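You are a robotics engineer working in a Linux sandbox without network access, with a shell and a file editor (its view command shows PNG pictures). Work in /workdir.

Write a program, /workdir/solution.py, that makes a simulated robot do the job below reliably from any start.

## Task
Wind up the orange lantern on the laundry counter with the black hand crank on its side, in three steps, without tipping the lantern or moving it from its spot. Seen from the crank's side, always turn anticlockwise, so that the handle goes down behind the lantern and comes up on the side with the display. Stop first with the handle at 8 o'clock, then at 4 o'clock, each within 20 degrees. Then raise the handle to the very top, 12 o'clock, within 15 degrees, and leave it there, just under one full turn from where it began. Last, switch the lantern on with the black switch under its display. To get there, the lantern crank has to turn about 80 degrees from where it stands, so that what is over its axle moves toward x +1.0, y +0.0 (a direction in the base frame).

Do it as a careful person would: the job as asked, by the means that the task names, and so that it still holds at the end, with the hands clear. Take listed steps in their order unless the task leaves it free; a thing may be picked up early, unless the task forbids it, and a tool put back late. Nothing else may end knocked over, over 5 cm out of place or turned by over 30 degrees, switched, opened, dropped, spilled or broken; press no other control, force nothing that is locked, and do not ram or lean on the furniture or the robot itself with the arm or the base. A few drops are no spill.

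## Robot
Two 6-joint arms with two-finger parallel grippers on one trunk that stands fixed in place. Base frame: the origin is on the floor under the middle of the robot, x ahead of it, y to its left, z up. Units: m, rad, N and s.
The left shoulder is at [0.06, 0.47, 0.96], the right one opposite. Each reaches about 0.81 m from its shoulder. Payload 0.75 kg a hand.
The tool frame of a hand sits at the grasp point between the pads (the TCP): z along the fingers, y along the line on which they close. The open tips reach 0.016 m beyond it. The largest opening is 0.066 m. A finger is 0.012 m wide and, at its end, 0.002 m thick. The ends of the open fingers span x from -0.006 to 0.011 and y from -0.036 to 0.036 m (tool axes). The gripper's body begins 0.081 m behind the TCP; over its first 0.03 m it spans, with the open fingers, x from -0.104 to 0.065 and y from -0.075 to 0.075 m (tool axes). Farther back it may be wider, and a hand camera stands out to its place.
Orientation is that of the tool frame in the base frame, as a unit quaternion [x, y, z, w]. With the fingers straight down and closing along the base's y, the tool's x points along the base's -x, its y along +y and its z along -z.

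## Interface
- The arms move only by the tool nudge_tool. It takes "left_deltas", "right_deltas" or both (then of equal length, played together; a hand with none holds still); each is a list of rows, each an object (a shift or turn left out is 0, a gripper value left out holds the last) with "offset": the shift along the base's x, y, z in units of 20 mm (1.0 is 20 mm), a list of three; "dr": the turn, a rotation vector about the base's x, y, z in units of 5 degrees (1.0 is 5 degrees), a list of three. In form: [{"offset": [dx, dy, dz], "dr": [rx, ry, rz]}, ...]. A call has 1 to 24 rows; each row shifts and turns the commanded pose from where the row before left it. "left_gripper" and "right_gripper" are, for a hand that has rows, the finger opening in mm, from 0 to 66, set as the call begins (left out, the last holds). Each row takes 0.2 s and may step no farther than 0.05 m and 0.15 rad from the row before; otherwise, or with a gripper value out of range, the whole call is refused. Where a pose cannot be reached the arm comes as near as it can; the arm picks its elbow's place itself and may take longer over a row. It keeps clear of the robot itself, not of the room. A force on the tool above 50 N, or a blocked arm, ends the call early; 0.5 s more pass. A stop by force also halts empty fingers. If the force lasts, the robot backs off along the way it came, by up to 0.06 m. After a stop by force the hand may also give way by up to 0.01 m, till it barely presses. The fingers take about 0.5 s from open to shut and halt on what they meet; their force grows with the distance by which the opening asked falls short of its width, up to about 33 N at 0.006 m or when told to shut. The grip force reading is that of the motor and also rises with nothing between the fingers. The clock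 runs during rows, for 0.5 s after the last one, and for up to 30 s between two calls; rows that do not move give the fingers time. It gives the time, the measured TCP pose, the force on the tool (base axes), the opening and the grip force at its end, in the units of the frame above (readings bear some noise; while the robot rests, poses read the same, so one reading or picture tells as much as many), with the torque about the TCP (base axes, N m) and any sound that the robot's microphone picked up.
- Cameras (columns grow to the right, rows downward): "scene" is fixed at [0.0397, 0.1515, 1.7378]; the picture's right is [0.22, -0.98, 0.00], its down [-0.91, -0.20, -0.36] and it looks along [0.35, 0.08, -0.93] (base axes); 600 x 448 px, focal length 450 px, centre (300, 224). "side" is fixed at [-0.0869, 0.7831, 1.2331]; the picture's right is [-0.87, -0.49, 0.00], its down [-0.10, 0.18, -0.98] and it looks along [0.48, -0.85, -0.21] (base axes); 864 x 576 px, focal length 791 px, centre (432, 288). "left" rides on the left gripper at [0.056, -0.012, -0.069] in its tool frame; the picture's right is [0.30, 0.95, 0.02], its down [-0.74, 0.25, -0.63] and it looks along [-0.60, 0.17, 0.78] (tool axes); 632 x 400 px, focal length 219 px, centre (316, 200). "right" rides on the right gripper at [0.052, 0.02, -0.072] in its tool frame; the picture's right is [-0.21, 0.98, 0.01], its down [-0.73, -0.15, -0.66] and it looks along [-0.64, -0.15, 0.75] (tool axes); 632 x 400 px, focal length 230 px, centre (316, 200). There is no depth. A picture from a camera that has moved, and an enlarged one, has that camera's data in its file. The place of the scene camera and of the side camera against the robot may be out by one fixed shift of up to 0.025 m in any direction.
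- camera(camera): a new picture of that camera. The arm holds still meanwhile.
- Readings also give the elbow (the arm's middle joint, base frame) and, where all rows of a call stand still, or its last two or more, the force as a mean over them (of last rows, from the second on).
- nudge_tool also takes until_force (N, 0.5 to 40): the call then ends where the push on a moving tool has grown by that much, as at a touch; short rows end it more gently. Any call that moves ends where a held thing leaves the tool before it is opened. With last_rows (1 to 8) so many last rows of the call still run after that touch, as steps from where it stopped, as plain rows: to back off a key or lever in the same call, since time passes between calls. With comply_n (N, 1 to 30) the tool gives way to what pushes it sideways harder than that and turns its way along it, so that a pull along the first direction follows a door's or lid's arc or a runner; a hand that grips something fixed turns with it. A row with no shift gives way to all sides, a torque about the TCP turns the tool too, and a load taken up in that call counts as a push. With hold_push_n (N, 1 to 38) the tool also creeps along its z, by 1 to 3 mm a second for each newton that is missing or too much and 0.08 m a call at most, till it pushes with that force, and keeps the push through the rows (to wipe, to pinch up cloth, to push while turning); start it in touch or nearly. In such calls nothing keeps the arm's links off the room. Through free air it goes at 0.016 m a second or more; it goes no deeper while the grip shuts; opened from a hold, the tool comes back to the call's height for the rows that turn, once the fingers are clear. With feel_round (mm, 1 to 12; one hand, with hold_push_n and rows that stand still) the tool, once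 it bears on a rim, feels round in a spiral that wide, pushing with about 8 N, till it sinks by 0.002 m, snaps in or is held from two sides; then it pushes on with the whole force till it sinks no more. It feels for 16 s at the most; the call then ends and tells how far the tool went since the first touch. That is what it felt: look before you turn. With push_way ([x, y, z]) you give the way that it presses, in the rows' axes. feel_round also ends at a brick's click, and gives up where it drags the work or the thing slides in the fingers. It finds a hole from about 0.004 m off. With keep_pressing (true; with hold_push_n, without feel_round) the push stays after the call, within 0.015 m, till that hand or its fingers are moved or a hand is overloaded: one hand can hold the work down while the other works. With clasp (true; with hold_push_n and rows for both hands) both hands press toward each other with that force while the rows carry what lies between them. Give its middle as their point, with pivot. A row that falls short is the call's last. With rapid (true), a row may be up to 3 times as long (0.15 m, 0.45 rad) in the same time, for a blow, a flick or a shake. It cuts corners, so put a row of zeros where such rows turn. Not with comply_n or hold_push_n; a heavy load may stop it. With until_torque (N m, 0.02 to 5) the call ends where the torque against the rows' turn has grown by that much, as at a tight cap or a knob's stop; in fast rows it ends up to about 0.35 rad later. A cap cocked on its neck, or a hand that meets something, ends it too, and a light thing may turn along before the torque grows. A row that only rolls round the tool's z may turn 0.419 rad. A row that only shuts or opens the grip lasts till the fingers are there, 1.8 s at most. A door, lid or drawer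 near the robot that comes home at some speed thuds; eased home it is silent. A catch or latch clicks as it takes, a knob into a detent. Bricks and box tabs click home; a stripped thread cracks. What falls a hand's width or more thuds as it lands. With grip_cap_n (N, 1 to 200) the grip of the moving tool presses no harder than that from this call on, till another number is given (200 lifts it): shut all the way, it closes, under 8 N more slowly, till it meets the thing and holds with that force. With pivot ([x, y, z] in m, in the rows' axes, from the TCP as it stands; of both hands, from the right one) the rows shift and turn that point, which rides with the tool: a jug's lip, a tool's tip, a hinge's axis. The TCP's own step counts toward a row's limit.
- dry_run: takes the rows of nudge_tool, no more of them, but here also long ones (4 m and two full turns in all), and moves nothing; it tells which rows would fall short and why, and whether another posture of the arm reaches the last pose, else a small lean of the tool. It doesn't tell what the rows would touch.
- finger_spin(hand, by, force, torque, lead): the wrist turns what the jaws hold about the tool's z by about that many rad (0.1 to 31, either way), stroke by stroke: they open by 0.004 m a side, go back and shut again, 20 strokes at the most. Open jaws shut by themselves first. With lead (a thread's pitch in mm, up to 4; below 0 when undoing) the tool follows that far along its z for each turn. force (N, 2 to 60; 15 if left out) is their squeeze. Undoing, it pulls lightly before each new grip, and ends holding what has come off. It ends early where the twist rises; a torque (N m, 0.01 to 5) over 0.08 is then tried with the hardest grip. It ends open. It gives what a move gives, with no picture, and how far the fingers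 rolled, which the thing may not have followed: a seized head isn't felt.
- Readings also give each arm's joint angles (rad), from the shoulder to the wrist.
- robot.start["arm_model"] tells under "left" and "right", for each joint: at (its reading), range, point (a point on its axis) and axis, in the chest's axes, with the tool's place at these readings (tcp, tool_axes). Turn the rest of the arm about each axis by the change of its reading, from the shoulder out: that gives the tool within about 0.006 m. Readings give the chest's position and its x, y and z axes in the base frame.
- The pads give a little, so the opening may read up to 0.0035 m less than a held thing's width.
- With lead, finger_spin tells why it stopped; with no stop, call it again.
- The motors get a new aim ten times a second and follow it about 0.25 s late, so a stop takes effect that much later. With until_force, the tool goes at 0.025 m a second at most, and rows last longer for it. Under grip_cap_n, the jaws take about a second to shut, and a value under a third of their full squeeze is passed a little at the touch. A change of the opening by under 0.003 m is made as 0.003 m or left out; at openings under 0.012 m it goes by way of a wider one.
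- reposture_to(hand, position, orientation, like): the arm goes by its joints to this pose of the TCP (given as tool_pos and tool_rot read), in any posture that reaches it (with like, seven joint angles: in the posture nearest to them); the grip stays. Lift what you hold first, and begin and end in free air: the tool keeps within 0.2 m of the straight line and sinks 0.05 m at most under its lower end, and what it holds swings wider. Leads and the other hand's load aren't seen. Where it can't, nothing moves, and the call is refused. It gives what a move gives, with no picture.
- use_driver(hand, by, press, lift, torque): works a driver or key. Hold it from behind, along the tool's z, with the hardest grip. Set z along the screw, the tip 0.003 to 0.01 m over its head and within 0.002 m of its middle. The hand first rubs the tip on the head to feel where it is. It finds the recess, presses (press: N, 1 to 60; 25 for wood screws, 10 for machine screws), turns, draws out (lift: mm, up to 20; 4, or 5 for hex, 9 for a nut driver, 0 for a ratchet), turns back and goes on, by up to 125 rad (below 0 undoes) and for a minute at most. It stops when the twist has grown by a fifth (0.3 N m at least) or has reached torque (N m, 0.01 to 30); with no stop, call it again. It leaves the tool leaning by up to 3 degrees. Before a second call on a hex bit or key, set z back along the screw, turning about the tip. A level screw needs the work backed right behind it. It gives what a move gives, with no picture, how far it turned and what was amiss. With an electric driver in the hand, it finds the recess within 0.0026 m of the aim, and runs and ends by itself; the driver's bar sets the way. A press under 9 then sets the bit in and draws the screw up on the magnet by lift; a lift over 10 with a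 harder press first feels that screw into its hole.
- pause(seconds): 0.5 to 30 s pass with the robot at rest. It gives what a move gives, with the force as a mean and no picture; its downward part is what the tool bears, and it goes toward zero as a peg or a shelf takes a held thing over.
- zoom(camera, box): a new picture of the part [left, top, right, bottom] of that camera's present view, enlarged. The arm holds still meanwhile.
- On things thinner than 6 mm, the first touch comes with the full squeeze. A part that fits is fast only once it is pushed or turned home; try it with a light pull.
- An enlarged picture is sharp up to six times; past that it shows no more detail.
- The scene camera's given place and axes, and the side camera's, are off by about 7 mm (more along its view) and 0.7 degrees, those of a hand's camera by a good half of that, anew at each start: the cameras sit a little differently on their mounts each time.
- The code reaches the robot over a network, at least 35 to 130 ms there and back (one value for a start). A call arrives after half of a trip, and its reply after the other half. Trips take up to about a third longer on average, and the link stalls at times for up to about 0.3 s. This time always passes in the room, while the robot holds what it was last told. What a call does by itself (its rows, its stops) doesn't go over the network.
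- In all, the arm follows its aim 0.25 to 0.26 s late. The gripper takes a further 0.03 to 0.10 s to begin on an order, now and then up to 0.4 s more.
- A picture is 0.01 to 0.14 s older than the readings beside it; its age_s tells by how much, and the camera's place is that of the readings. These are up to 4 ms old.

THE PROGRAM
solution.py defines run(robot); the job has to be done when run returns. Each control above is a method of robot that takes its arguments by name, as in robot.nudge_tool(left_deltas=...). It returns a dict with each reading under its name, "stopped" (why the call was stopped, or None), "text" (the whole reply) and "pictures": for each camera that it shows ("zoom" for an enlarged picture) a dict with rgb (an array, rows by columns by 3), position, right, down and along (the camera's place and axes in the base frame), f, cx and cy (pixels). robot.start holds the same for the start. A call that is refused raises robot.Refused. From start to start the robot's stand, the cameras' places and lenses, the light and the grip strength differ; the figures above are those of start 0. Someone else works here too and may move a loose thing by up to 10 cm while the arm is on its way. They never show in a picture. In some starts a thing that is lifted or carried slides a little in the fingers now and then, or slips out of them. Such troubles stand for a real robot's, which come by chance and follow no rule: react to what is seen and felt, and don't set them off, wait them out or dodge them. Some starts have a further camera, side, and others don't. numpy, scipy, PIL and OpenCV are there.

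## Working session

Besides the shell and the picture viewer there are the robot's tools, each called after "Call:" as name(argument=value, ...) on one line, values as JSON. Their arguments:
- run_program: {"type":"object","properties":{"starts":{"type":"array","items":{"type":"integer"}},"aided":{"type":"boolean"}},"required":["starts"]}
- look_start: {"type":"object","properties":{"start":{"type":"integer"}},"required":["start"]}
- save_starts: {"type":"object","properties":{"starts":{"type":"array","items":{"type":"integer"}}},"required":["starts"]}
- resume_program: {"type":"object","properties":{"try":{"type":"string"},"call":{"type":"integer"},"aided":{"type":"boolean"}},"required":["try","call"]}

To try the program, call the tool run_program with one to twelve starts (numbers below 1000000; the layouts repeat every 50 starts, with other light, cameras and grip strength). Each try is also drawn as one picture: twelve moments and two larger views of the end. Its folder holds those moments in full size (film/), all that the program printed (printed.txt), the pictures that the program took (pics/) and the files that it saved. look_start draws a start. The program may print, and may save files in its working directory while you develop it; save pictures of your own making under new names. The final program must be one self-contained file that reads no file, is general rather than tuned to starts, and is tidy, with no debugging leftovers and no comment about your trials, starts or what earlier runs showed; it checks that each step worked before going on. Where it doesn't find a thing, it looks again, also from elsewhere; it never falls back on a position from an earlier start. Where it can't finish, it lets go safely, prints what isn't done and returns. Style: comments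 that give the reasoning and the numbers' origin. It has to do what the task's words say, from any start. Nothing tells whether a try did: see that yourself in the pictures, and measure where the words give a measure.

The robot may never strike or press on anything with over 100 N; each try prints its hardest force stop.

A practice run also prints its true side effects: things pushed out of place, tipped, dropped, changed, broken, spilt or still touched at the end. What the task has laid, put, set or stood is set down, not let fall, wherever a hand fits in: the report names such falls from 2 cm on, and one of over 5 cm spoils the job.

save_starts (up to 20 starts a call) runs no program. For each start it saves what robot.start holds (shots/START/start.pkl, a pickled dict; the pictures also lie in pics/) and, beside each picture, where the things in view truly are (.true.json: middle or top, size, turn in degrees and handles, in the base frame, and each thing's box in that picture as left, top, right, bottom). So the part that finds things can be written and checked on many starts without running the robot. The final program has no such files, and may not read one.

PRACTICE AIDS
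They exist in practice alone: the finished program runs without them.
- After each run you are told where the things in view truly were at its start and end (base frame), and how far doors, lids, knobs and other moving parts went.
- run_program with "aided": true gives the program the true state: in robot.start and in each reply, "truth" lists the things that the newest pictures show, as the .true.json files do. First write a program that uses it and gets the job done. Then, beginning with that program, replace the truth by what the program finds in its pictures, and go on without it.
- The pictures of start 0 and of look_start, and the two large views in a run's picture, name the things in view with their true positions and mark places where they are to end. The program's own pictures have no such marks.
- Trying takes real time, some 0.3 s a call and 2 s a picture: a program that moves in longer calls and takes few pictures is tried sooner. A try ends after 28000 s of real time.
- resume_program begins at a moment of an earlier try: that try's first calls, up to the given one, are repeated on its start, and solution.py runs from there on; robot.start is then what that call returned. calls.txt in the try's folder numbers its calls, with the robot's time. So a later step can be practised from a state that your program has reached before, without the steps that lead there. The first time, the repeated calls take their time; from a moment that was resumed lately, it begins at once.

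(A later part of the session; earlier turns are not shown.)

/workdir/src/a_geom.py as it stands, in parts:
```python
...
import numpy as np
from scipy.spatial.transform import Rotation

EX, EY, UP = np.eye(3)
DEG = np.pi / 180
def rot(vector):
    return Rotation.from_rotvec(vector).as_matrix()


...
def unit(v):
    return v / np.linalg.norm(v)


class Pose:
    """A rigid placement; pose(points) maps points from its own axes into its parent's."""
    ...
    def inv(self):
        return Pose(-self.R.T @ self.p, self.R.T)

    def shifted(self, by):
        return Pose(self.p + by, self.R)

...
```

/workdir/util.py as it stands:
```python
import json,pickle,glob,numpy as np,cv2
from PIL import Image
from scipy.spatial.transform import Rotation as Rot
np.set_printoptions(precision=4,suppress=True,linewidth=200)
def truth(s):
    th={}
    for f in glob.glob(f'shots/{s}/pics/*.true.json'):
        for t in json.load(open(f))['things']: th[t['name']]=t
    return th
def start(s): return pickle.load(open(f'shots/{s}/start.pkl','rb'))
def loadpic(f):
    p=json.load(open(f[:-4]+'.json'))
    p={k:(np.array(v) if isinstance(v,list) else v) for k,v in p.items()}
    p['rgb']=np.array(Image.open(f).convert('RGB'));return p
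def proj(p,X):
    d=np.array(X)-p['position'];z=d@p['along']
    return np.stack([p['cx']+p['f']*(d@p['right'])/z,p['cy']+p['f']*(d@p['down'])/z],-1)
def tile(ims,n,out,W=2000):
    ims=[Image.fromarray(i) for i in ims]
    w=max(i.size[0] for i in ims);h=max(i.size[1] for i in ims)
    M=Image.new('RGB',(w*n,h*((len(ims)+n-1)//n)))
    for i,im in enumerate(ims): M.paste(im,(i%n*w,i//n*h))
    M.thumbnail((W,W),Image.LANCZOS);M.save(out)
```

View /workdir/pics/a.png

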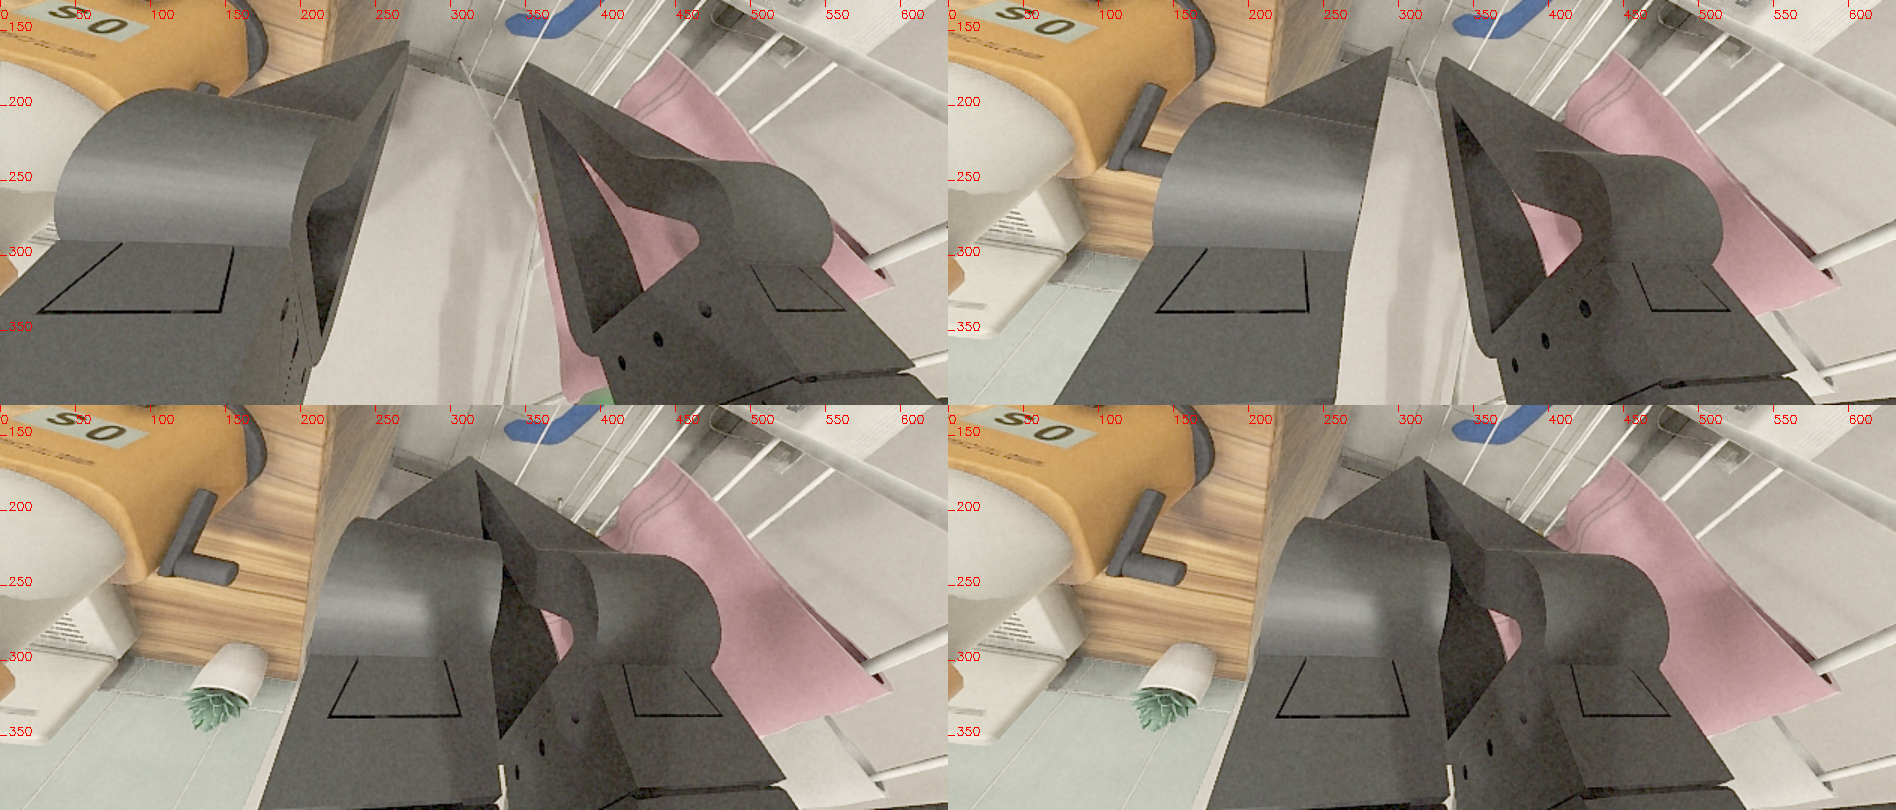

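```bash
cd /workdir && cat > c7.py <<'E'
from util import *
import glob
fs=sorted(glob.glob('runs/004_start1/pics/*_left.png'))
st=start(1);p=st['pictures']['left'];T=np.array(st['left_tool_pos']);R=Rot.from_quat(st['left_tool_rot']).as_matrix()
o=R.T@(p['position']-T);A=R.T@np.column_stack([p['right'],p['down'],p['along']]);print(o,p['f'])
W=[0.04,0.017,0]
def tri(obs):
    M=np.zeros((3,3));b=np.zeros(3);L=[]
    for i,side,u,v in obs:
        u=(u-948*(i%2))/1.5;v=(v-405*(i//2))/1.5+130
        d=A@[(u-p['cx'])/p['f'],(v-p['cy'])/p['f'],1];d/=np.linalg.norm(d);oo=o-[0,side*W[i]/2,0]
        P=np.eye(3)-np.outer(d,d);M+=P;b+=P@oo;L.append((P,oo))
    X=np.linalg.solve(M,b);return (X*1000).round(1),[round(1000*float(np.linalg.norm(P@(X-oo))),1) for P,oo in L]
print('tipL',tri([(0,-1,408,40),(1,-1,1392,47),(2,-1,471,456)]))
print('tipR',tri([(0,1,524,64),(1,1,1443,57),(2,1,471,456)]))
print('tipR far',tri([(0,1,519,92),(1,1,1437,88)]))
print('hump base outer L',tri([(0,-1,58,240),(1,-1,1156,247),(2,-1,310,654)]))
print('hump base inner L',tri([(0,-1,291,247),(1,-1,1352,251),(2,-1,493,657)]))
print('hump base outer R',tri([(0,1,822,266),(1,1,1712,263),(2,1,713,667)]))
print('hump base inner R',tri([(0,1,718,262),(1,1,1602,259),(2,1,592,663)]))
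print('hump top outer L',tri([(0,-1,165,88),(1,-1,1228,101),(2,-1,360,517)]))
print('hump top outer R',tri([(0,1,765,162),(1,1,1662,155),(2,1,666,555)]))
print('base end R',tri([(0,1,915,367),(1,1,1797,370),(2,1,788,778)]))
print('pad end far R',tri([(0,1,582,350),(1,1,1480,350)]))
print('edge meet L',tri([(0,-1,228,96),(1,-1,1266,106),(2,-1,380,519)]))
E
python c7.py
```

```text
[ 0.0529 -0.0145 -0.0705] 208.6
tipL (array([ 9.9,  3.8, 20.4]), [0.1, 0.2, 0.2])
tipR (array([ 6.2,  5.3, 27.1]), [0.6, 0.2, 0.6])
tipR far (array([-4. ,  5.6, 22.8]), [0.1, 0.1])
hump base outer L (array([ 20.2, -21.6, -52.6]), [0.1, 0.2, 0.1])
hump base inner L (array([ 21.5,  -3.3, -53.1]), [0.3, 0.6, 0.4])
hump base outer R (array([ 20.7,  28.2, -52.5]), [0.1, 0.2, 0.1])
hump base inner R (array([ 19.2,  11.3, -51.7]), [0.2, 0.4, 0.2])
hump top outer L (array([ 27.7, -19.6, -39.4]), [0.1, 0.2, 0.1])
hump top outer R (array([ 27.5,  25.7, -38.7]), [0.2, 0.3, 0.2])
base end R (array([ 20. ,  28.6, -64. ]), [0.1, 0.2, 0.1])
pad end far R (array([-20.5,   9.6, -50.1]), [0.1, 0.1])
edge meet L (array([ 22.1, -17.8, -32.6]), [0.2, 0.1, 0.1])
```

```bash
cd /workdir && sed -i 's/^from scipy.spatial.transform import Rotation/from scipy.spatial import ConvexHull\nfrom scipy.spatial.transform import Rotation/' src/a_geom.py && cat > src/b_shapes.py <<'E'


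# ---------------------------------------------------------------- shapes

BLACK, ORANGE, PALE, ANY, HAND = range(5)


class Solid:
    """A convex part of one colour."""

    def __init__(self, colour, *points):
        hull = ConvexHull(np.vstack(points))
        self.colour, self.points = colour, hull.points[hull.vertices]
        planes = np.unique(hull.equations.round(6), axis=0)
        self.normals, self.offsets = planes[:, :3], planes[:, 3]

    def distance(self, points):
        """A lower bound on each point's distance from the part, below 0 inside it."""
        return (points @ self.normals.T + self.offsets).max(-1)

    def entry(self, origin, rays):
        """How far along each ray the part begins, inf where the ray misses it."""
        slope = rays @ self.normals.T + 1e-12
        t = -(self.normals @ origin + self.offsets) / slope
        near, far = np.where(slope < 0, t, 0).max(1), np.where(slope > 0, t, np.inf).min(1)
        return np.where(near < far, near, np.inf)


def block(xs, ys, zs):
    return np.array([[x, y, z] for x in xs for y in ys for z in zs])


def rings(radius, heights, count=32):
    t = np.arange(count) * 2 * np.pi / count
    return np.vstack([np.c_[radius * np.cos(t), radius * np.sin(t), np.full(count, z)] for z in heights])


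def roller(radius, ys):
    return rings(radius, ys, 16)[:, [0, 2, 1]]


def rounded_square(half, corner, heights):
    centres = block((corner - half, half - corner), (corner - half, half - corner), (0,))
    return np.vstack([rings(corner, heights, 16) + centre for centre in centres])


# The lantern's own axes: origin under the middle of its foot, x to its back, y out along the
# crank's axle, z up. The sizes are measured on the lantern. The crank's angle counts from
# 12 o'clock, anticlockwise as seen from the crank's side, which is a positive turn about y.
AXLE_HEIGHT, CRANK_RADIUS, HANDLE_RADIUS, LANTERN_HEIGHT = 0.080, 0.045, 0.009, 0.222
ROCKER_PIVOT, ROCKER_THROW = np.array([-0.048, 0, 0.045]), 10 * DEG
FOOT = Solid(BLACK, rings(0.056, (0.002, 0.010)), rings(0.054, (0, 0.012)))
BODY = Solid(ORANGE, rounded_square(0.045, 0.012, (0.012, 0.129)), rounded_square(0.042, 0.009, (0.132,)))
GLOBE = Solid(PALE, rings(0.040, (0.132, 0.202)))
CAP = Solid(ORANGE, rings(0.050, (0.202, 0.208)), rings(0.018, (LANTERN_HEIGHT,)))
DISPLAY = Solid(PALE, block((-0.0455, -0.045), (-0.025, 0.025), (0.079, 0.101)))
LEVER = Solid(BLACK, block((-0.008, 0.008), (0.049, 0.057), (-0.006, 0.053)))
HANDLE = Solid(BLACK, roller(HANDLE_RADIUS, (0.057, 0.087)) + CRANK_RADIUS * UP)
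ROCKER = Solid(BLACK, block((-0.004, 0.004), (-0.009, 0.009), (-0.013, 0.013)))

# One finger in the tool's axes, with y counted outward from its pad, measured on the gripper.
WEDGE = Solid(BLACK, block((-0.006, 0.006), (0, 0.002), (0.016,)), block((-0.021, 0.024), (0.006, 0.025), (-0.053,)))
KNUCKLE = Solid(HAND, roller(0.014, (0.003, 0.027)) + [0.018, 0, -0.045], block((-0.022, 0.022), (0.004, 0.028), (-0.068, -0.055)))


class Lantern:
    """Where the lantern stands, and the angles of its crank and its rocker switch."""

    def __init__(self, pose, crank, rocker=-ROCKER_THROW):
        self.pose, self.crank, self.rocker = pose, crank, rocker

    def changed(self, step):
        """Shifted by step[:3], turned at axle height by step[3:6], its crank by step[6]."""
        R = rot(step[3:6]) @ self.pose.R
        p = self.pose(AXLE_HEIGHT * UP) + step[:3] - AXLE_HEIGHT * R[:, 2]
        return Lantern(Pose(p, R), self.crank + step[6], self.rocker)

    def parts(self):
        crank = self.pose @ Pose(AXLE_HEIGHT * UP, rot(self.crank * EY))
        rocker = self.pose @ Pose(ROCKER_PIVOT, rot(self.rocker * EY))
        housing = [(solid, self.pose) for solid in (FOOT, BODY, GLOBE, CAP, DISPLAY)]
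        return housing + [(LEVER, crank), (HANDLE, crank), (ROCKER, rocker)]


class Fingers:
    """A hand's two fingers, at a tool pose and an opening."""

    def __init__(self, pose, opening):
        self.pose, self.opening = pose, opening

    def changed(self, step):
        return Fingers(self.pose.shifted(step), self.opening)

    def parts(self):
        sides = [self.pose @ Pose(side * self.opening / 2 * EY, np.diag([1, side, 1])) for side in (-1, 1)]
        return [(solid, side) for side in sides for solid in (WEDGE, KNUCKLE)]
E
cat > src/c_vision.py <<'E'


# ---------------------------------------------------------------- seeing

def ramp(x, zero, one):
    return np.clip((x - zero) / (one - zero), 0, 1)


class View:
    """A picture with its camera, prepared for asking where the edges of a thing may lie."""

    def __init__(self, picture, shift=(0, 0, 0), scale=1.0):
        axes = np.column_stack([picture[key] for key in ("right", "down", "along")])
        self.pose = Pose(np.add(picture["position"], shift), Rotation.from_matrix(axes).as_matrix())
        self.f = picture["f"] * scale
        self.centre = np.array([picture["cx"], picture["cy"]]) * scale - 0.5
        rgb = cv2.resize(np.asarray(picture["rgb"], np.float32), None, fx=scale, fy=scale, interpolation=cv2.INTER_AREA)
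        # Exposure differs between cameras, so brightness counts against the picture's light parts.
        rgb = cv2.GaussianBlur(rgb, (0, 0), 0.8) / np.float32(max(np.percentile(rgb.max(2), 90), 1))
        self.rgb, self.size = rgb, np.array(rgb.shape[1::-1])
        red, green, blue = np.moveaxis(rgb + 0.02, 2, 0)
        value, warmth = rgb.max(2), 1 - blue / red
        orange = ramp(warmth, 0.3, 0.55) * ramp(green / red, 0.95, 0.8) * ramp(green / red, 0.25, 0.35) * ramp(value, 0.08, 0.2)
        black = ramp(value, 0.55, 0.25) * (1 - ramp(warmth, 0.45, 0.7) * ramp(value, 0.15, 0.35))
        pale = ramp(abs(warmth), 0.6, 0.4) * ramp(value, 0.15, 0.35)
        self.colours = np.dstack([black, orange, pale, np.ones_like(value)])
        # Orange on wood differs more in tint than in brightness, so tint counts threefold.
        light, total = rgb.mean(2), red + green + blue + 0.15
        level = cv2.dilate(light, np.ones((7, 7))) + 0.08
        layers = np.dstack([light, 3 * (red - green) / total, 3 * (green - blue) / total])
        gx, gy = (cv2.Sobel(layers, -1, *order, scale=1 / 8) for order in ((1, 0), (0, 1)))
        gx[..., 0] /= level
        gy[..., 0] /= level
        self.tensor = np.dstack([(gx * gx).sum(2), (gx * gy).sum(2), (gy * gy).sum(2)])

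    def project(self, points):
        local = self.pose.inv()(points)
        return self.centre + self.f * local[..., :2] / np.maximum(local[..., 2:], 1e-3)

    def rays(self, pixels):
        flat = (pixels - self.centre) / self.f
        return np.c_[flat, np.ones(len(flat))] @ self.pose.R.T

    def evidence(self, pixels, normals, inside, outside):
        """For a grid of pixels: how like an edge with that normal and those two colours it looks
        there (0 to 1), and the bare contrast across it."""
        def sample(image, at):
            return cv2.remap(image, at.astype(np.float32), None, cv2.INTER_LINEAR, borderMode=cv2.BORDER_CONSTANT)

        def colour(step, kind):
            return np.take_along_axis(sample(self.colours, pixels + step * normals), np.reshape(kind, (-1, 1, 1)), 2)[..., 0]

        xx, xy, yy = np.moveaxis(sample(self.tensor, pixels), 2, 0)
        nx, ny = normals[..., 0], normals[..., 1]
        across = np.maximum(xx * nx * nx + 2 * xy * nx * ny + yy * ny * ny, 1e-12)
        edge = across / (across + 0.03 ** 2) * np.exp(-np.maximum(xx + yy - across, 0) / across / 0.2)
        return edge * colour(-2, inside) * colour(2, outside), np.sqrt(across)


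def first_hit(view, parts, pixels):
    """The index of the part that is seen at each pixel, len(parts) where there is none."""
    rays = view.rays(pixels)
    depths = [solid.entry(pose.inv()(view.pose.p), rays @ pose.R) for solid, pose in parts]
    return np.argmin(depths + [np.full(len(rays), 1e9)], axis=0)


class Outline:
    """Points along the colour borders that a thing should show in a view."""

    def __init__(self, view, thing, covers=(), spacing=3.0):
        parts = thing.parts()
        owner, points, normals = [np.zeros(0, int)], [np.zeros((0, 3))], [np.zeros((0, 2))]
        for index, (solid, pose) in enumerate(parts):
            corners = pose(solid.points)
            corners = corners[view.pose.inv()(corners)[:, 2] > 0.01]
            if solid.colour == HAND or len(corners) < 3:
                continue
            flat = view.project(corners)
            hull = cv2.convexHull(flat.astype(np.float32), returnPoints=False)[:, 0]
            after = np.roll(hull, -1)
            sides = flat[after] - flat[hull]
            lengths = np.linalg.norm(sides, axis=1)
            marks = np.interp(np.arange(0, lengths.sum() - 1e-6, spacing), np.r_[0, lengths.cumsum()], np.arange(len(hull) + 1))
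            side, share = marks.astype(int), marks[:, None] % 1
            owner.append(np.full(len(side), index))
            points.append(corners[hull[side]] * (1 - share) + corners[after[side]] * share)
            normals.append(sides[side, ::-1] * [1, -1] / lengths[side, None])
        owner, points, normals = map(np.concatenate, (owner, points, normals))
        pixels = view.project(points)
        keep = np.all((pixels > 3) & (pixels < view.size - 4), axis=1)
        owner, points, normals, pixels = owner[keep], points[keep], normals[keep], pixels[keep]
        seen = parts + list(covers)
        colours = np.array([solid.colour for solid, _ in parts] + [HAND] * len(covers) + [ANY])
        outside = colours[first_hit(view, seen, pixels + 2.5 * normals)]
        keep = (first_hit(view, seen, pixels - 0.7 * normals) == owner) & (outside != colours[owner]) & (outside != HAND)
        self.owner, self.normals, self.pixels = owner[keep], normals[keep], pixels[keep]
        self.inside, self.outside = colours[self.owner], outside[keep]
        self.view, self.parts, self.points = view, parts, points[keep]

    def on(self, *solids):
        return np.array([solid in solids for solid, _ in self.parts])[self.owner]

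    def slopes(self, thing, count):
        """How far each point moves along its normal, in pixels, with each of the thing's freedoms."""
        columns = []
        for step in 1e-5 * np.eye(count):
            moves = [new @ old.inv() for (_, new), (_, old) in zip(thing.changed(step).parts(), self.parts)]
            moved = np.array([move(self.points) for move in moves])[self.owner, np.arange(len(self.owner))]
            columns.append(((self.view.project(moved) - self.pixels) * self.normals).sum(1) / 1e-5)
        return np.column_stack(columns)

    def nearest_edges(self, spread):
        """For each point: the offset of the likeliest edge along its normal, and its weight."""
        offsets = np.arange(-np.ceil(2.5 * spread) - 1, np.ceil(2.5 * spread) + 2)
        grid = self.pixels[:, None] + offsets[:, None] * self.normals[:, None]
        likeness, contrast = self.view.evidence(grid, self.normals[:, None], self.inside, self.outside)
        before, here, after = contrast[:, :-2], contrast[:, 1:-1], contrast[:, 2:]
        place = offsets[1:-1] + 0.5 * (after - before) / np.maximum(2 * here - before - after, 1e-6)
        weight = likeness[:, 1:-1] * (here >= before) * (here > after) * np.exp(-0.5 * (place / spread) ** 2)
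        best = np.arange(len(weight)), weight.argmax(1)
        return place[best], weight[best]


class Fit:
    """A thing drawn onto the edges in a view by robust Gauss-Newton steps, from guess.changed(step).
    doubt holds the standard deviations of the guess, spreads the shrinking search widths (px)."""

    def __init__(self, view, guess, doubt, covers=(), step=None, spreads=(5, 4, 3, 3, 2, 2, 1.5, 1.2, 1.2)):
        step = np.zeros(len(doubt)) if step is None else step
        prior = np.diag(1 / np.square(doubt))
        self.thing, self.score, self.quality, self.doubt = guess, -np.inf, 0.0, np.array(doubt)
        for spread in spreads:
            self.outline = Outline(view, guess.changed(step), covers)
            self.weight = np.zeros(len(self.outline.owner))
            if len(self.weight) < 20:
                return
            miss, self.weight = self.outline.nearest_edges(spread)
            slopes = self.outline.slopes(guess.changed(step), len(doubt))
            # Neighbouring points err alike, so each counts as if it were twice as unsure.
            pull = slopes.T * self.weight / (2 * spread) ** 2
            covariance = np.linalg.inv(pull @ slopes + prior)
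            step = step + covariance @ (pull @ miss - prior @ step)
        self.thing, self.step, self.covariance = guess.changed(step), step, covariance
        self.doubt, self.quality = np.sqrt(np.diag(covariance)), self.weight.mean()
        self.score = (self.weight - 0.25).sum() - step @ prior @ step

    def support(self, *solids):
        """The share of these parts' borders that the picture bears out, and their length in points."""
        weight = self.weight[self.outline.on(*solids)]
        return weight.sum() / max(len(weight), 1), len(weight)


class Matcher:
    """Slides whole outlines across a view, to find where a fit should begin."""

    def __init__(self, view, reach):
        self.view, self.reach, self.maps = view, int(reach), {}
        self.grid = np.dstack(np.meshgrid(*map(np.arange, view.size))).astype(np.float32)

    def layer(self, inside, outside, sector):
        key = inside, outside, sector
        if key not in self.maps:
            normal = np.float32([np.cos(sector * np.pi / 8), np.sin(sector * np.pi / 8)])
            likeness = self.view.evidence(self.grid, normal, inside, outside)[0]
            self.maps[key] = np.pad(cv2.blur(cv2.dilate(likeness, np.ones((3, 3))), (3, 3)), self.reach)
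        return self.maps[key]

    def best(self, outline):
        """The best score, and the shift in pixels that gives it."""
        width = 2 * self.reach + 1
        total = np.zeros((width, width), np.float32)
        sectors = np.round(np.arctan2(outline.normals[:, 1], outline.normals[:, 0]) * 8 / np.pi).astype(int) % 16
        for (u, v), *key in zip(outline.pixels.round().astype(int), outline.inside, outline.outside, sectors):
            total += self.layer(*key)[v:v + width, u:u + width]
        v, u = np.unravel_index(total.argmax(), total.shape)
        return total[v, u] - 0.3 * len(sectors), np.array([u, v]) - self.reach
E
cat > dev.py <<'E'
from util import *
import time,sys
for f in sorted(glob.glob('src/[a-y]_*.py')): exec(compile(open(f).read(),f,'exec'))
def true_lantern(T):
    if isinstance(T,list): T={t['name']:t for t in T}
    L=T['wind-up lantern'];return Lantern(Pose([*L['centre'][:2],L['foot_top_z'][0]],rot(UP*DEG*(L['yaw']+90))),T.get('lantern crank',{'now':40})['now']*DEG,T.get('lantern switch',{'now':-10})['now']*DEG)
def toolpose(o,h): return Pose(o[h+'_tool_pos'],Rot.from_quat(o[h+'_tool_rot']).as_matrix())
def draw(fit,k=1.5,gamma=0.7):
    o=fit.outline;im=cv2.resize((255*np.clip(o.view.rgb*0.85,0,1)**gamma).astype(np.uint8),None,fx=k,fy=k)
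    for p,w in zip(o.pixels,fit.weight):
        cv2.circle(im,tuple((((p+.5)*k-.5)*16).astype(int)),14,(0,255,0) if w>0.4 else (0,120,255) if w>0.1 else (255,0,0),-1,cv2.LINE_AA,4)
    return im
E
cat > v1.py <<'E'
from dev import *
ims=[];S=[]
for s in range(30):
  st=start(s)
  for h in('left','right'):
    t=time.time();v=View(st['pictures'][h]);T=toolpose(st,h);g=Fingers(T,st[h+'_opening'])
    f=Fit(v,g,[0.004]*3,spreads=(14,10,8,6,4,3,2,1.5))
    S.append(np.r_[T.R.T@f.step*1000,f.quality])
    if s<3: ims.append(draw(f))
S=np.array(S);print(S[:8],S[::2].mean(0),S[1::2].mean(0),S.std(0),time.time()-t)
tile(ims,2,'pics/a.png',1600)
E
python v1.py
```

```text
[[-1.6537  0.8065  2.9418  0.5712]
 [-1.167   0.9933  3.1427  0.6135]
 [ 1.6344  4.3951  7.5519  0.6355]
 [-1.5264  1.1712 -3.231   0.5893]
 [ 5.9682 -7.3618  3.1875  0.4871]
 [-2.2859  2.2986  0.0915  0.5938]
 [ 3.8346  1.9197 -2.2794  0.5167]
 [ 2.9144 -0.1027  1.4359  0.5091]] [ 0.8693 -0.6235  1.9247  0.5243] [0.6684 0.5077 0.291  0.5317] [2.988  2.105  3.2652 0.0625] 0.0703577995300293
```

View /workdir/pics/a.png

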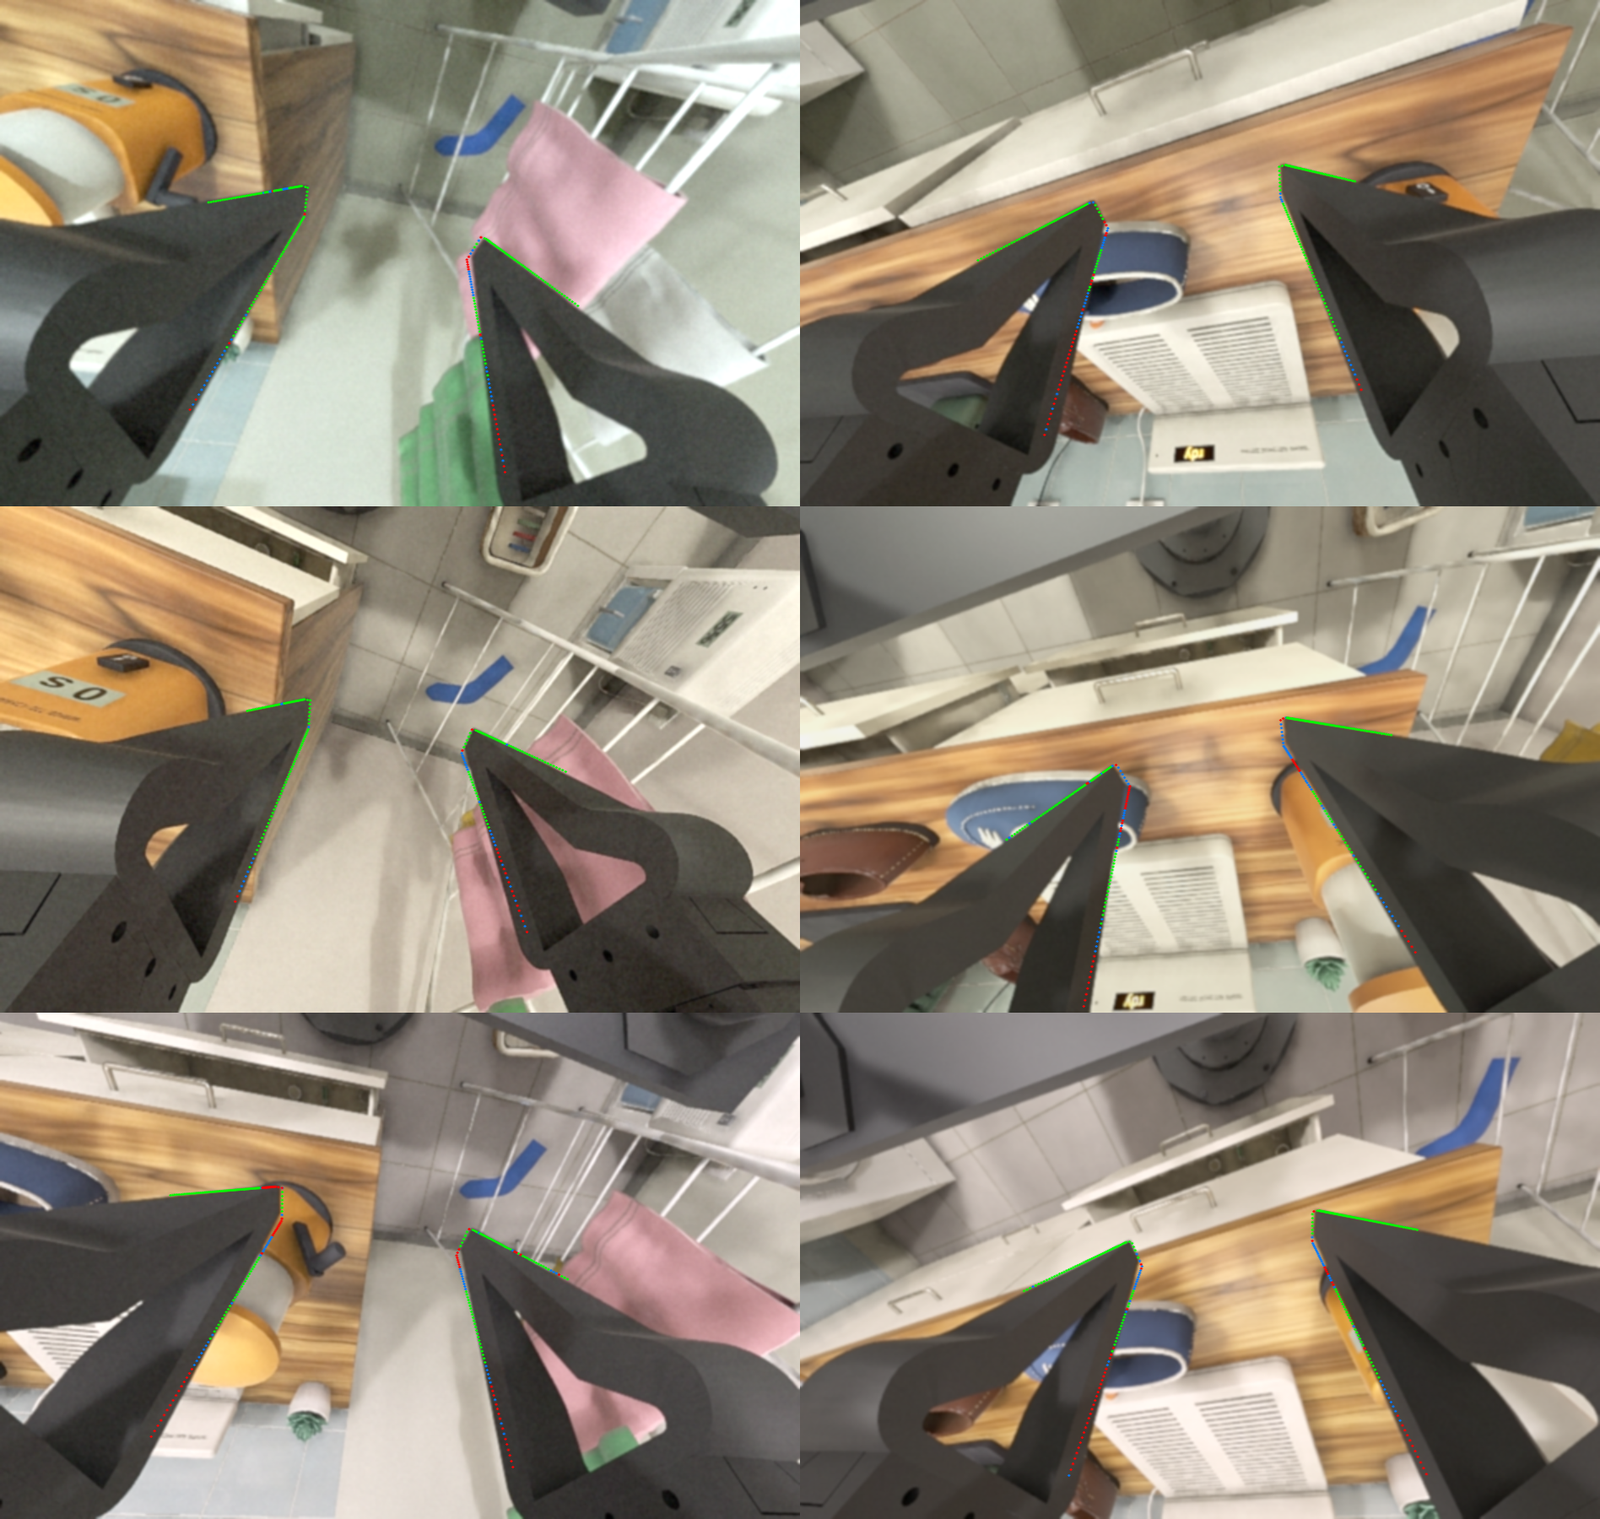

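```bash
cd /workdir && cat > v2.py <<'E'
from dev import *
import dev
from scipy.optimize import least_squares
D=[]
def wedge(x):
    x=x/1000;return np.array([[x[0],0,0.016],[x[0],0.002,0.016],[x[1],0,0.016],[x[1],x[6],0.016],[x[2],x[4],-0.053],[x[2],x[5],-0.053],[x[3],x[4],-0.053],[x[3],x[5],-0.053]])
x0=np.array([-6,6,-21,24,6,25,2.]);x=x0.copy()
for s in range(30):
  st=start(s)
  for h in('left','right'): D.append([View(st['pictures'][h]),Fingers(toolpose(st,h),st[h+'_opening']),None])
for it in range(5):
    dev.WEDGE=Solid(BLACK,wedge(x));H=np.diag(1/np.array([.1,.1,3,3,3,3,.3])**2);b=-H@(x-x0);Q=[]
    for d in D:
        v,g,stp=d;f=Fit(v,g,[0.003]*3,step=stp,spreads=(14,10,8,6,4,3,2) if stp is None else (3,2,1.5));d[2]=f.step
        o=Outline(v,f.thing);m,w=o.nearest_edges(3 if it<2 else 1.5);J=o.slopes(f.thing,3)
        K=np.zeros((len(m),7))
        for k in (0,2):
            P=o.parts[k][1];sel=o.owner==k
            def sd(x):
                hh=cv2.convexHull(v.project(P(wedge(x))).astype(np.float32));return np.array([cv2.pointPolygonTest(hh,tuple(map(float,p)),True) for p in o.pixels[sel]])
            s0=sd(x)
            for j in range(7): K[sel,j]=(sd(x+0.1*np.eye(7)[j])-s0)/0.1
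        W=w/9;A=(J.T*W)@J+np.eye(3)/0.003**2;B=(J.T*W)@K;r=(J.T*W)@m-f.step/0.003**2
        H=H+(K.T*W)@K-B.T@np.linalg.solve(A,B);b=b+(K.T*W)@m-B.T@np.linalg.solve(A,r)
        Q.append(np.r_[g.pose.R.T@f.step*1000,f.quality])
    Q=np.array(Q);print(x.round(1),Q.mean(0),Q.std(0),Q[:,3].min());x=x+np.linalg.solve(H,b)
E
python v2.py
```

```text
[ -6.   6. -21.  24.   6.  25.   2.] [ 0.7455 -0.0606  1.0458  0.5746] [2.7566 2.044  2.5446 0.0725] 0.2761243257768353
[ -5.5   5.6 -26.2  20.2   6.2  29.5   0.9] [ 2.0065 -0.0847  0.6358  0.6928] [3.1196 2.1627 4.0184 0.083 ] 0.36044599210954914
[ -5.3   5.5 -28.4  19.2   6.2  30.6   0.5] [ 2.8262 -0.0934 -0.4293  0.7579] [3.141  2.1752 4.1841 0.0816] 0.4358602830683555
[ -5.3   5.5 -28.6  19.1   6.3  31.1   0.6] [ 2.8666 -0.0933 -0.7761  0.7608] [3.144  2.1757 4.1643 0.0829] 0.4328181553047819
[ -5.3   5.5 -28.7  19.1   6.3  31.2   0.7] [ 2.8659 -0.0933 -0.8676  0.7614] [3.1457 2.1758 4.1575 0.0825] 0.43474094909273475
```

```bash
cd /workdir && python - <<'E'
import re
s=open('src/b_shapes.py').read()
s=re.sub(r'WEDGE = .*\nKNUCKLE = .*\n','''WEDGE = Solid(BLACK, block((-0.0025, 0.0083), (0, 0.0008), (0.0155,)),
              block((-0.026, 0.022), (0.0063, 0.031), (-0.0535,)))
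KNUCKLE = Solid(HAND, roller(0.0135, (0.004, 0.031)) + [0.018, 0, -0.045],
                block((-0.026, 0.023), (0.005, 0.032), (-0.068, -0.054)))
''',s)
open('src/b_shapes.py','w').write(s)
E
cat >> src/c_vision.py <<'E'


def match(picture, view, guess, doubt, trials, covers=(), reach=0.04, keep=4):
    """The lantern's best fit near a guess. Each trial is a step from the guess; its outline is slid
    up to reach (m) across a small copy of the picture, and the best few are fitted in full."""
    depth = max(view.pose.inv()(guess.pose(AXLE_HEIGHT * UP))[2], 0.08)
    scale = min(1.0, depth / view.f / 0.002)  # 2 mm a pixel: the handle stays 9 pixels wide
    small = View(picture, view.pose.p - picture["position"], scale)
    matcher, found = Matcher(small, reach * small.f / depth), []
    for trial in trials:
        score, shift = matcher.best(Outline(small, guess.changed(trial), covers, spacing=2))
        found.append((score, trial + np.r_[view.pose.R[:, :2] @ shift * depth / small.f, np.zeros(4)]))
    found.sort(key=lambda entry: -entry[0])
    return max((Fit(view, guess, doubt, covers, step) for _, step in found[:keep]), key=lambda fit: fit.score)
E
cat > v3.py <<'E'
from dev import *
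ims=[]
for r in sys.argv[1:]:
  s=int(r.split('start')[1]);st=start(s);log=pickle.load(open(f'runs/{r}/log.pkl','rb'));off={}
  for h in('left','right'):
    T=toolpose(st,h);off[h]=-T.R.T@Fit(View(st['pictures'][h]),Fingers(T,st[h+'_opening']),[0.004]*3,spreads=(14,10,8,6,4,3,2,1.5)).step
  for e in log:
    if 'pic' not in e: continue
    h=e.get('hand','left');T=Pose(*e['pose']);w=e['o'][h+'_opening'] if 'o' in e else 0.066
    try: L=true_lantern(e['truth'])
    except KeyError: continue
    t=time.time();v=View(e['pic'],T.R@off[h]);cov=Fingers(T,w).parts()
    d=unit(L.pose(0.08*UP)-v.pose.p)
    f=match(e['pic'],v,L,[.02]*3+[5*DEG]*3+[10*DEG],[np.r_[d*k,d*a*DEG,0] for k in(-.02,-.01,0,.01,.02) for a in(-4,0,4)],cov)
    print(h,'q %.2f'%f.quality,len(f.weight),(f.step[:3]*1000).round(0),(f.step[3:]/DEG).round(1),'sd',(f.doubt[:3]*1000).round(1),(f.doubt[3:]/DEG).round(1),'%.1f'%(time.time()-t));ims.append(draw(f,1))
tile(ims[::max(1,len(ims)//9)][:9],3,'pics/a.png',1900)
E
python v3.py 011_start1 006_start6
```

```text
left q 0.48 390 [-11. -14.  -5.] [ 0.1 -1.  -0.6  3. ] sd [0.2 0.2 0.2] [0.3 0.2 0.8 1. ] 0.6
left q 0.50 329 [ -8.   7. -13.] [ 1.3  1.2 -9.5 -0. ] sd [0.3 0.2 0.2] [ 0.2  0.2  0.7 10. ] 0.5
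left q 0.60 210 [-15. -20.  -1.] [-0.7  0.4 -5.   0.4] sd [0.5 1.1 0.7] [0.7 0.3 0.8 1. ] 0.4
left q 0.63 180 [-9. -6. -6.] [-1.1  1.1 -4.9 -0. ] sd [0.4 0.6 0.3] [ 0.5  0.2  1.2 10. ] 0.4
left q 0.47 197 [-15. -19.  -3.] [ 1.2 -0.3 -4.9  1.1] sd [0.4 0.6 0.5] [1.  0.4 0.7 3.5] 0.5
left q 0.52 132 [-8. -1. -3.] [ 3.9 -0.2  1.8 -0. ] sd [0.5 0.8 1.4] [ 2.   0.5  1.3 10. ] 0.5
left q 0.42 338 [-13. -20.  -5.] [ 0.9 -0.9 -4.  -1.5] sd [0.3 0.5 0.3] [0.5 0.2 0.7 1.3] 0.5
left q 0.52 246 [-10.  -3. -13.] [ 2.9  0.8 -6.5 -0.4] sd [0.4 0.9 1. ] [0.6 0.4 0.6 2.1] 0.5
left q 0.46 349 [ -7.   4. -18.] [ 1.9  2.9 -0.6 -2.5] sd [0.4 0.8 0.7] [0.5 0.3 0.6 1.7] 0.7
left q 0.40 374 [-12.  -2. -16.] [ 0.2  4.3 -1.6 -0.8] sd [0.3 0.6 0.5] [0.6 0.3 0.6 1.3] 0.6
left q 0.50 374 [ -4.   7. -18.] [ 2.8  2.4 -0.1 -3.4] sd [0.3 0.7 0.6] [0.4 0.2 0.6 1.8] 0.7
left q 0.50 312 [ -7.   4. -16.] [ 2.2  2.7 -0.9 -3.4] sd [0.6 0.7 0.6] [0.5 0.4 0.5 1.5] 0.5
left q 0.38 404 [ -9.   1. -17.] [ 2.2  2.6 -0.4 -2.3] sd [0.3 0.7 0.4] [0.5 0.3 0.6 1.4] 0.6
left q 0.50 353 [ -5.   4. -16.] [ 1.8  3.3 -0.9 -0.1] sd [0.4 0.6 0.7] [0.5 0.3 0.5 1.6] 0.6
left q 0.41 393 [ -6.   2. -18.] [ 3.6  2.2 -0.4 -1. ] sd [0.3 0.6 0.6] [0.4 0.3 0.5 1.4] 0.6
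left q 0.44 360 [ -9.   2. -18.] [ 1.2  3.8 -2.1 -0.7] sd [0.4 0.8 0.6] [0.6 0.3 0.6 1.6] 0.6
left q 0.44 435 [ -5.   0. -18.] [ 3.9  1.8 -0.1 -0.1] sd [0.3 0.5 0.4] [0.3 0.3 0.5 1.4] 0.6
left q 0.44 383 [-11.   2. -19.] [ 0.6  3.9 -3.1 -0.3] sd [0.3 0.7 0.6] [0.6 0.3 0.6 1.5] 0.7
left q 0.44 420 [ -7.   2. -15.] [ 0.7  3.5 -2.4  0.3] sd [0.3 0.5 0.4] [0.4 0.3 0.5 1.5] 0.6
left q 0.41 437 [ -6.   1. -16.] [ 2.7  2.2 -0.4 -3. ] sd [0.2 0.4 0.3] [0.3 0.2 0.5 1.3] 0.6
left q 0.44 395 [-10.   0. -19.] [ 2.5  2.4 -0.6 -2.7] sd [0.3 0.6 0.4] [0.4 0.2 0.6 1.6] 0.7
left q 0.44 362 [ -7.   3. -18.] [ 1.8  2.5 -0.1 -3.7] sd [0.3 0.7 0.6] [0.5 0.3 0.6 1.8] 0.7
left q 0.44 339 [ -8.   1. -16.] [ 1.5  4.1 -2.2 -0.5] sd [0.4 0.7 0.6] [0.6 0.4 0.6 1.6] 0.6
right q 0.67 99 [ 9. -7. -3.] [-1.7 -1.3  0.2  0. ] sd [1.7 1.7 0.4] [ 0.7  0.8  3.3 10. ] 0.2
right q 0.71 231 [ 9. -2. -3.] [-0.2 -2.6  0.3 -0. ] sd [0.7 0.6 0.2] [ 0.2  0.3  2.  10. ] 0.3
right q 0.75 182 [11. -7. -4.] [-1.5 -2.6  0.  -0. ] sd [1.1 0.7 0.3] [ 0.3  0.4  2.  10. ] 0.3
right q 0.69 183 [ 9. -4. -4.] [-0.5 -2.3  0.9  0. ] sd [0.9 0.8 0.2] [ 0.3  0.4  2.1 10. ] 0.3
right q 0.70 237 [ 6. -6. -5.] [-1.6 -1.7  0.1 -0. ] sd [0.6 0.6 0.3] [ 0.3  0.3  1.5 10. ] 0.4
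right q 0.72 110 [ 4. -8. -5.] [-1.8 -0.6  0.7  0. ] sd [1.6 1.4 0.6] [ 0.5  0.8  3.2 10. ] 0.3
right q 0.73 151 [ 8. -7. -5.] [-1.4 -2.   0.8  0. ] sd [1.3 1.  0.4] [ 0.3  0.5  2.6 10. ] 0.3
right q 0.73 195 [ 7. -4. -5.] [-0.5 -2.3  0.2  0. ] sd [0.8 1.  0.3] [ 0.3  0.3  2.6 10. ] 0.4
right q 0.71 201 [ 8. -4. -4.] [-0.6 -2.4 -2.4 -0. ] sd [0.9 0.9 0.3] [ 0.3  0.3  2.4 10. ] 0.3
right q 0.73 175 [ 8. -5. -5.] [-0.8 -2.3 -1.4  0. ] sd [1.  0.9 0.3] [ 0.3  0.4  2.4 10. ] 0.3
right q 0.60 260 [ 9. -4. -4.] [-0.6 -2.6 -2.2 -0. ] sd [0.6 0.5 0.2] [ 0.2  0.3  1.4 10. ] 0.4
right q 0.59 246 [ 8. -4. -5.] [-1.2 -2.3  2.1 -0. ] sd [0.5 0.6 0.3] [ 0.3  0.3  1.7 10. ] 0.4
right q 0.71 111 [ 5. -6. -6.] [-1.  -1.4  1.2  0. ] sd [1.4 1.5 0.5] [ 0.5  0.7  3.4 10. ] 0.3
right q 0.70 111 [ 6. -7. -3.] [-2.3 -0.7  0.5  0. ] sd [1.5 1.6 0.5] [ 0.7  0.7  3.  10. ] 0.3
```

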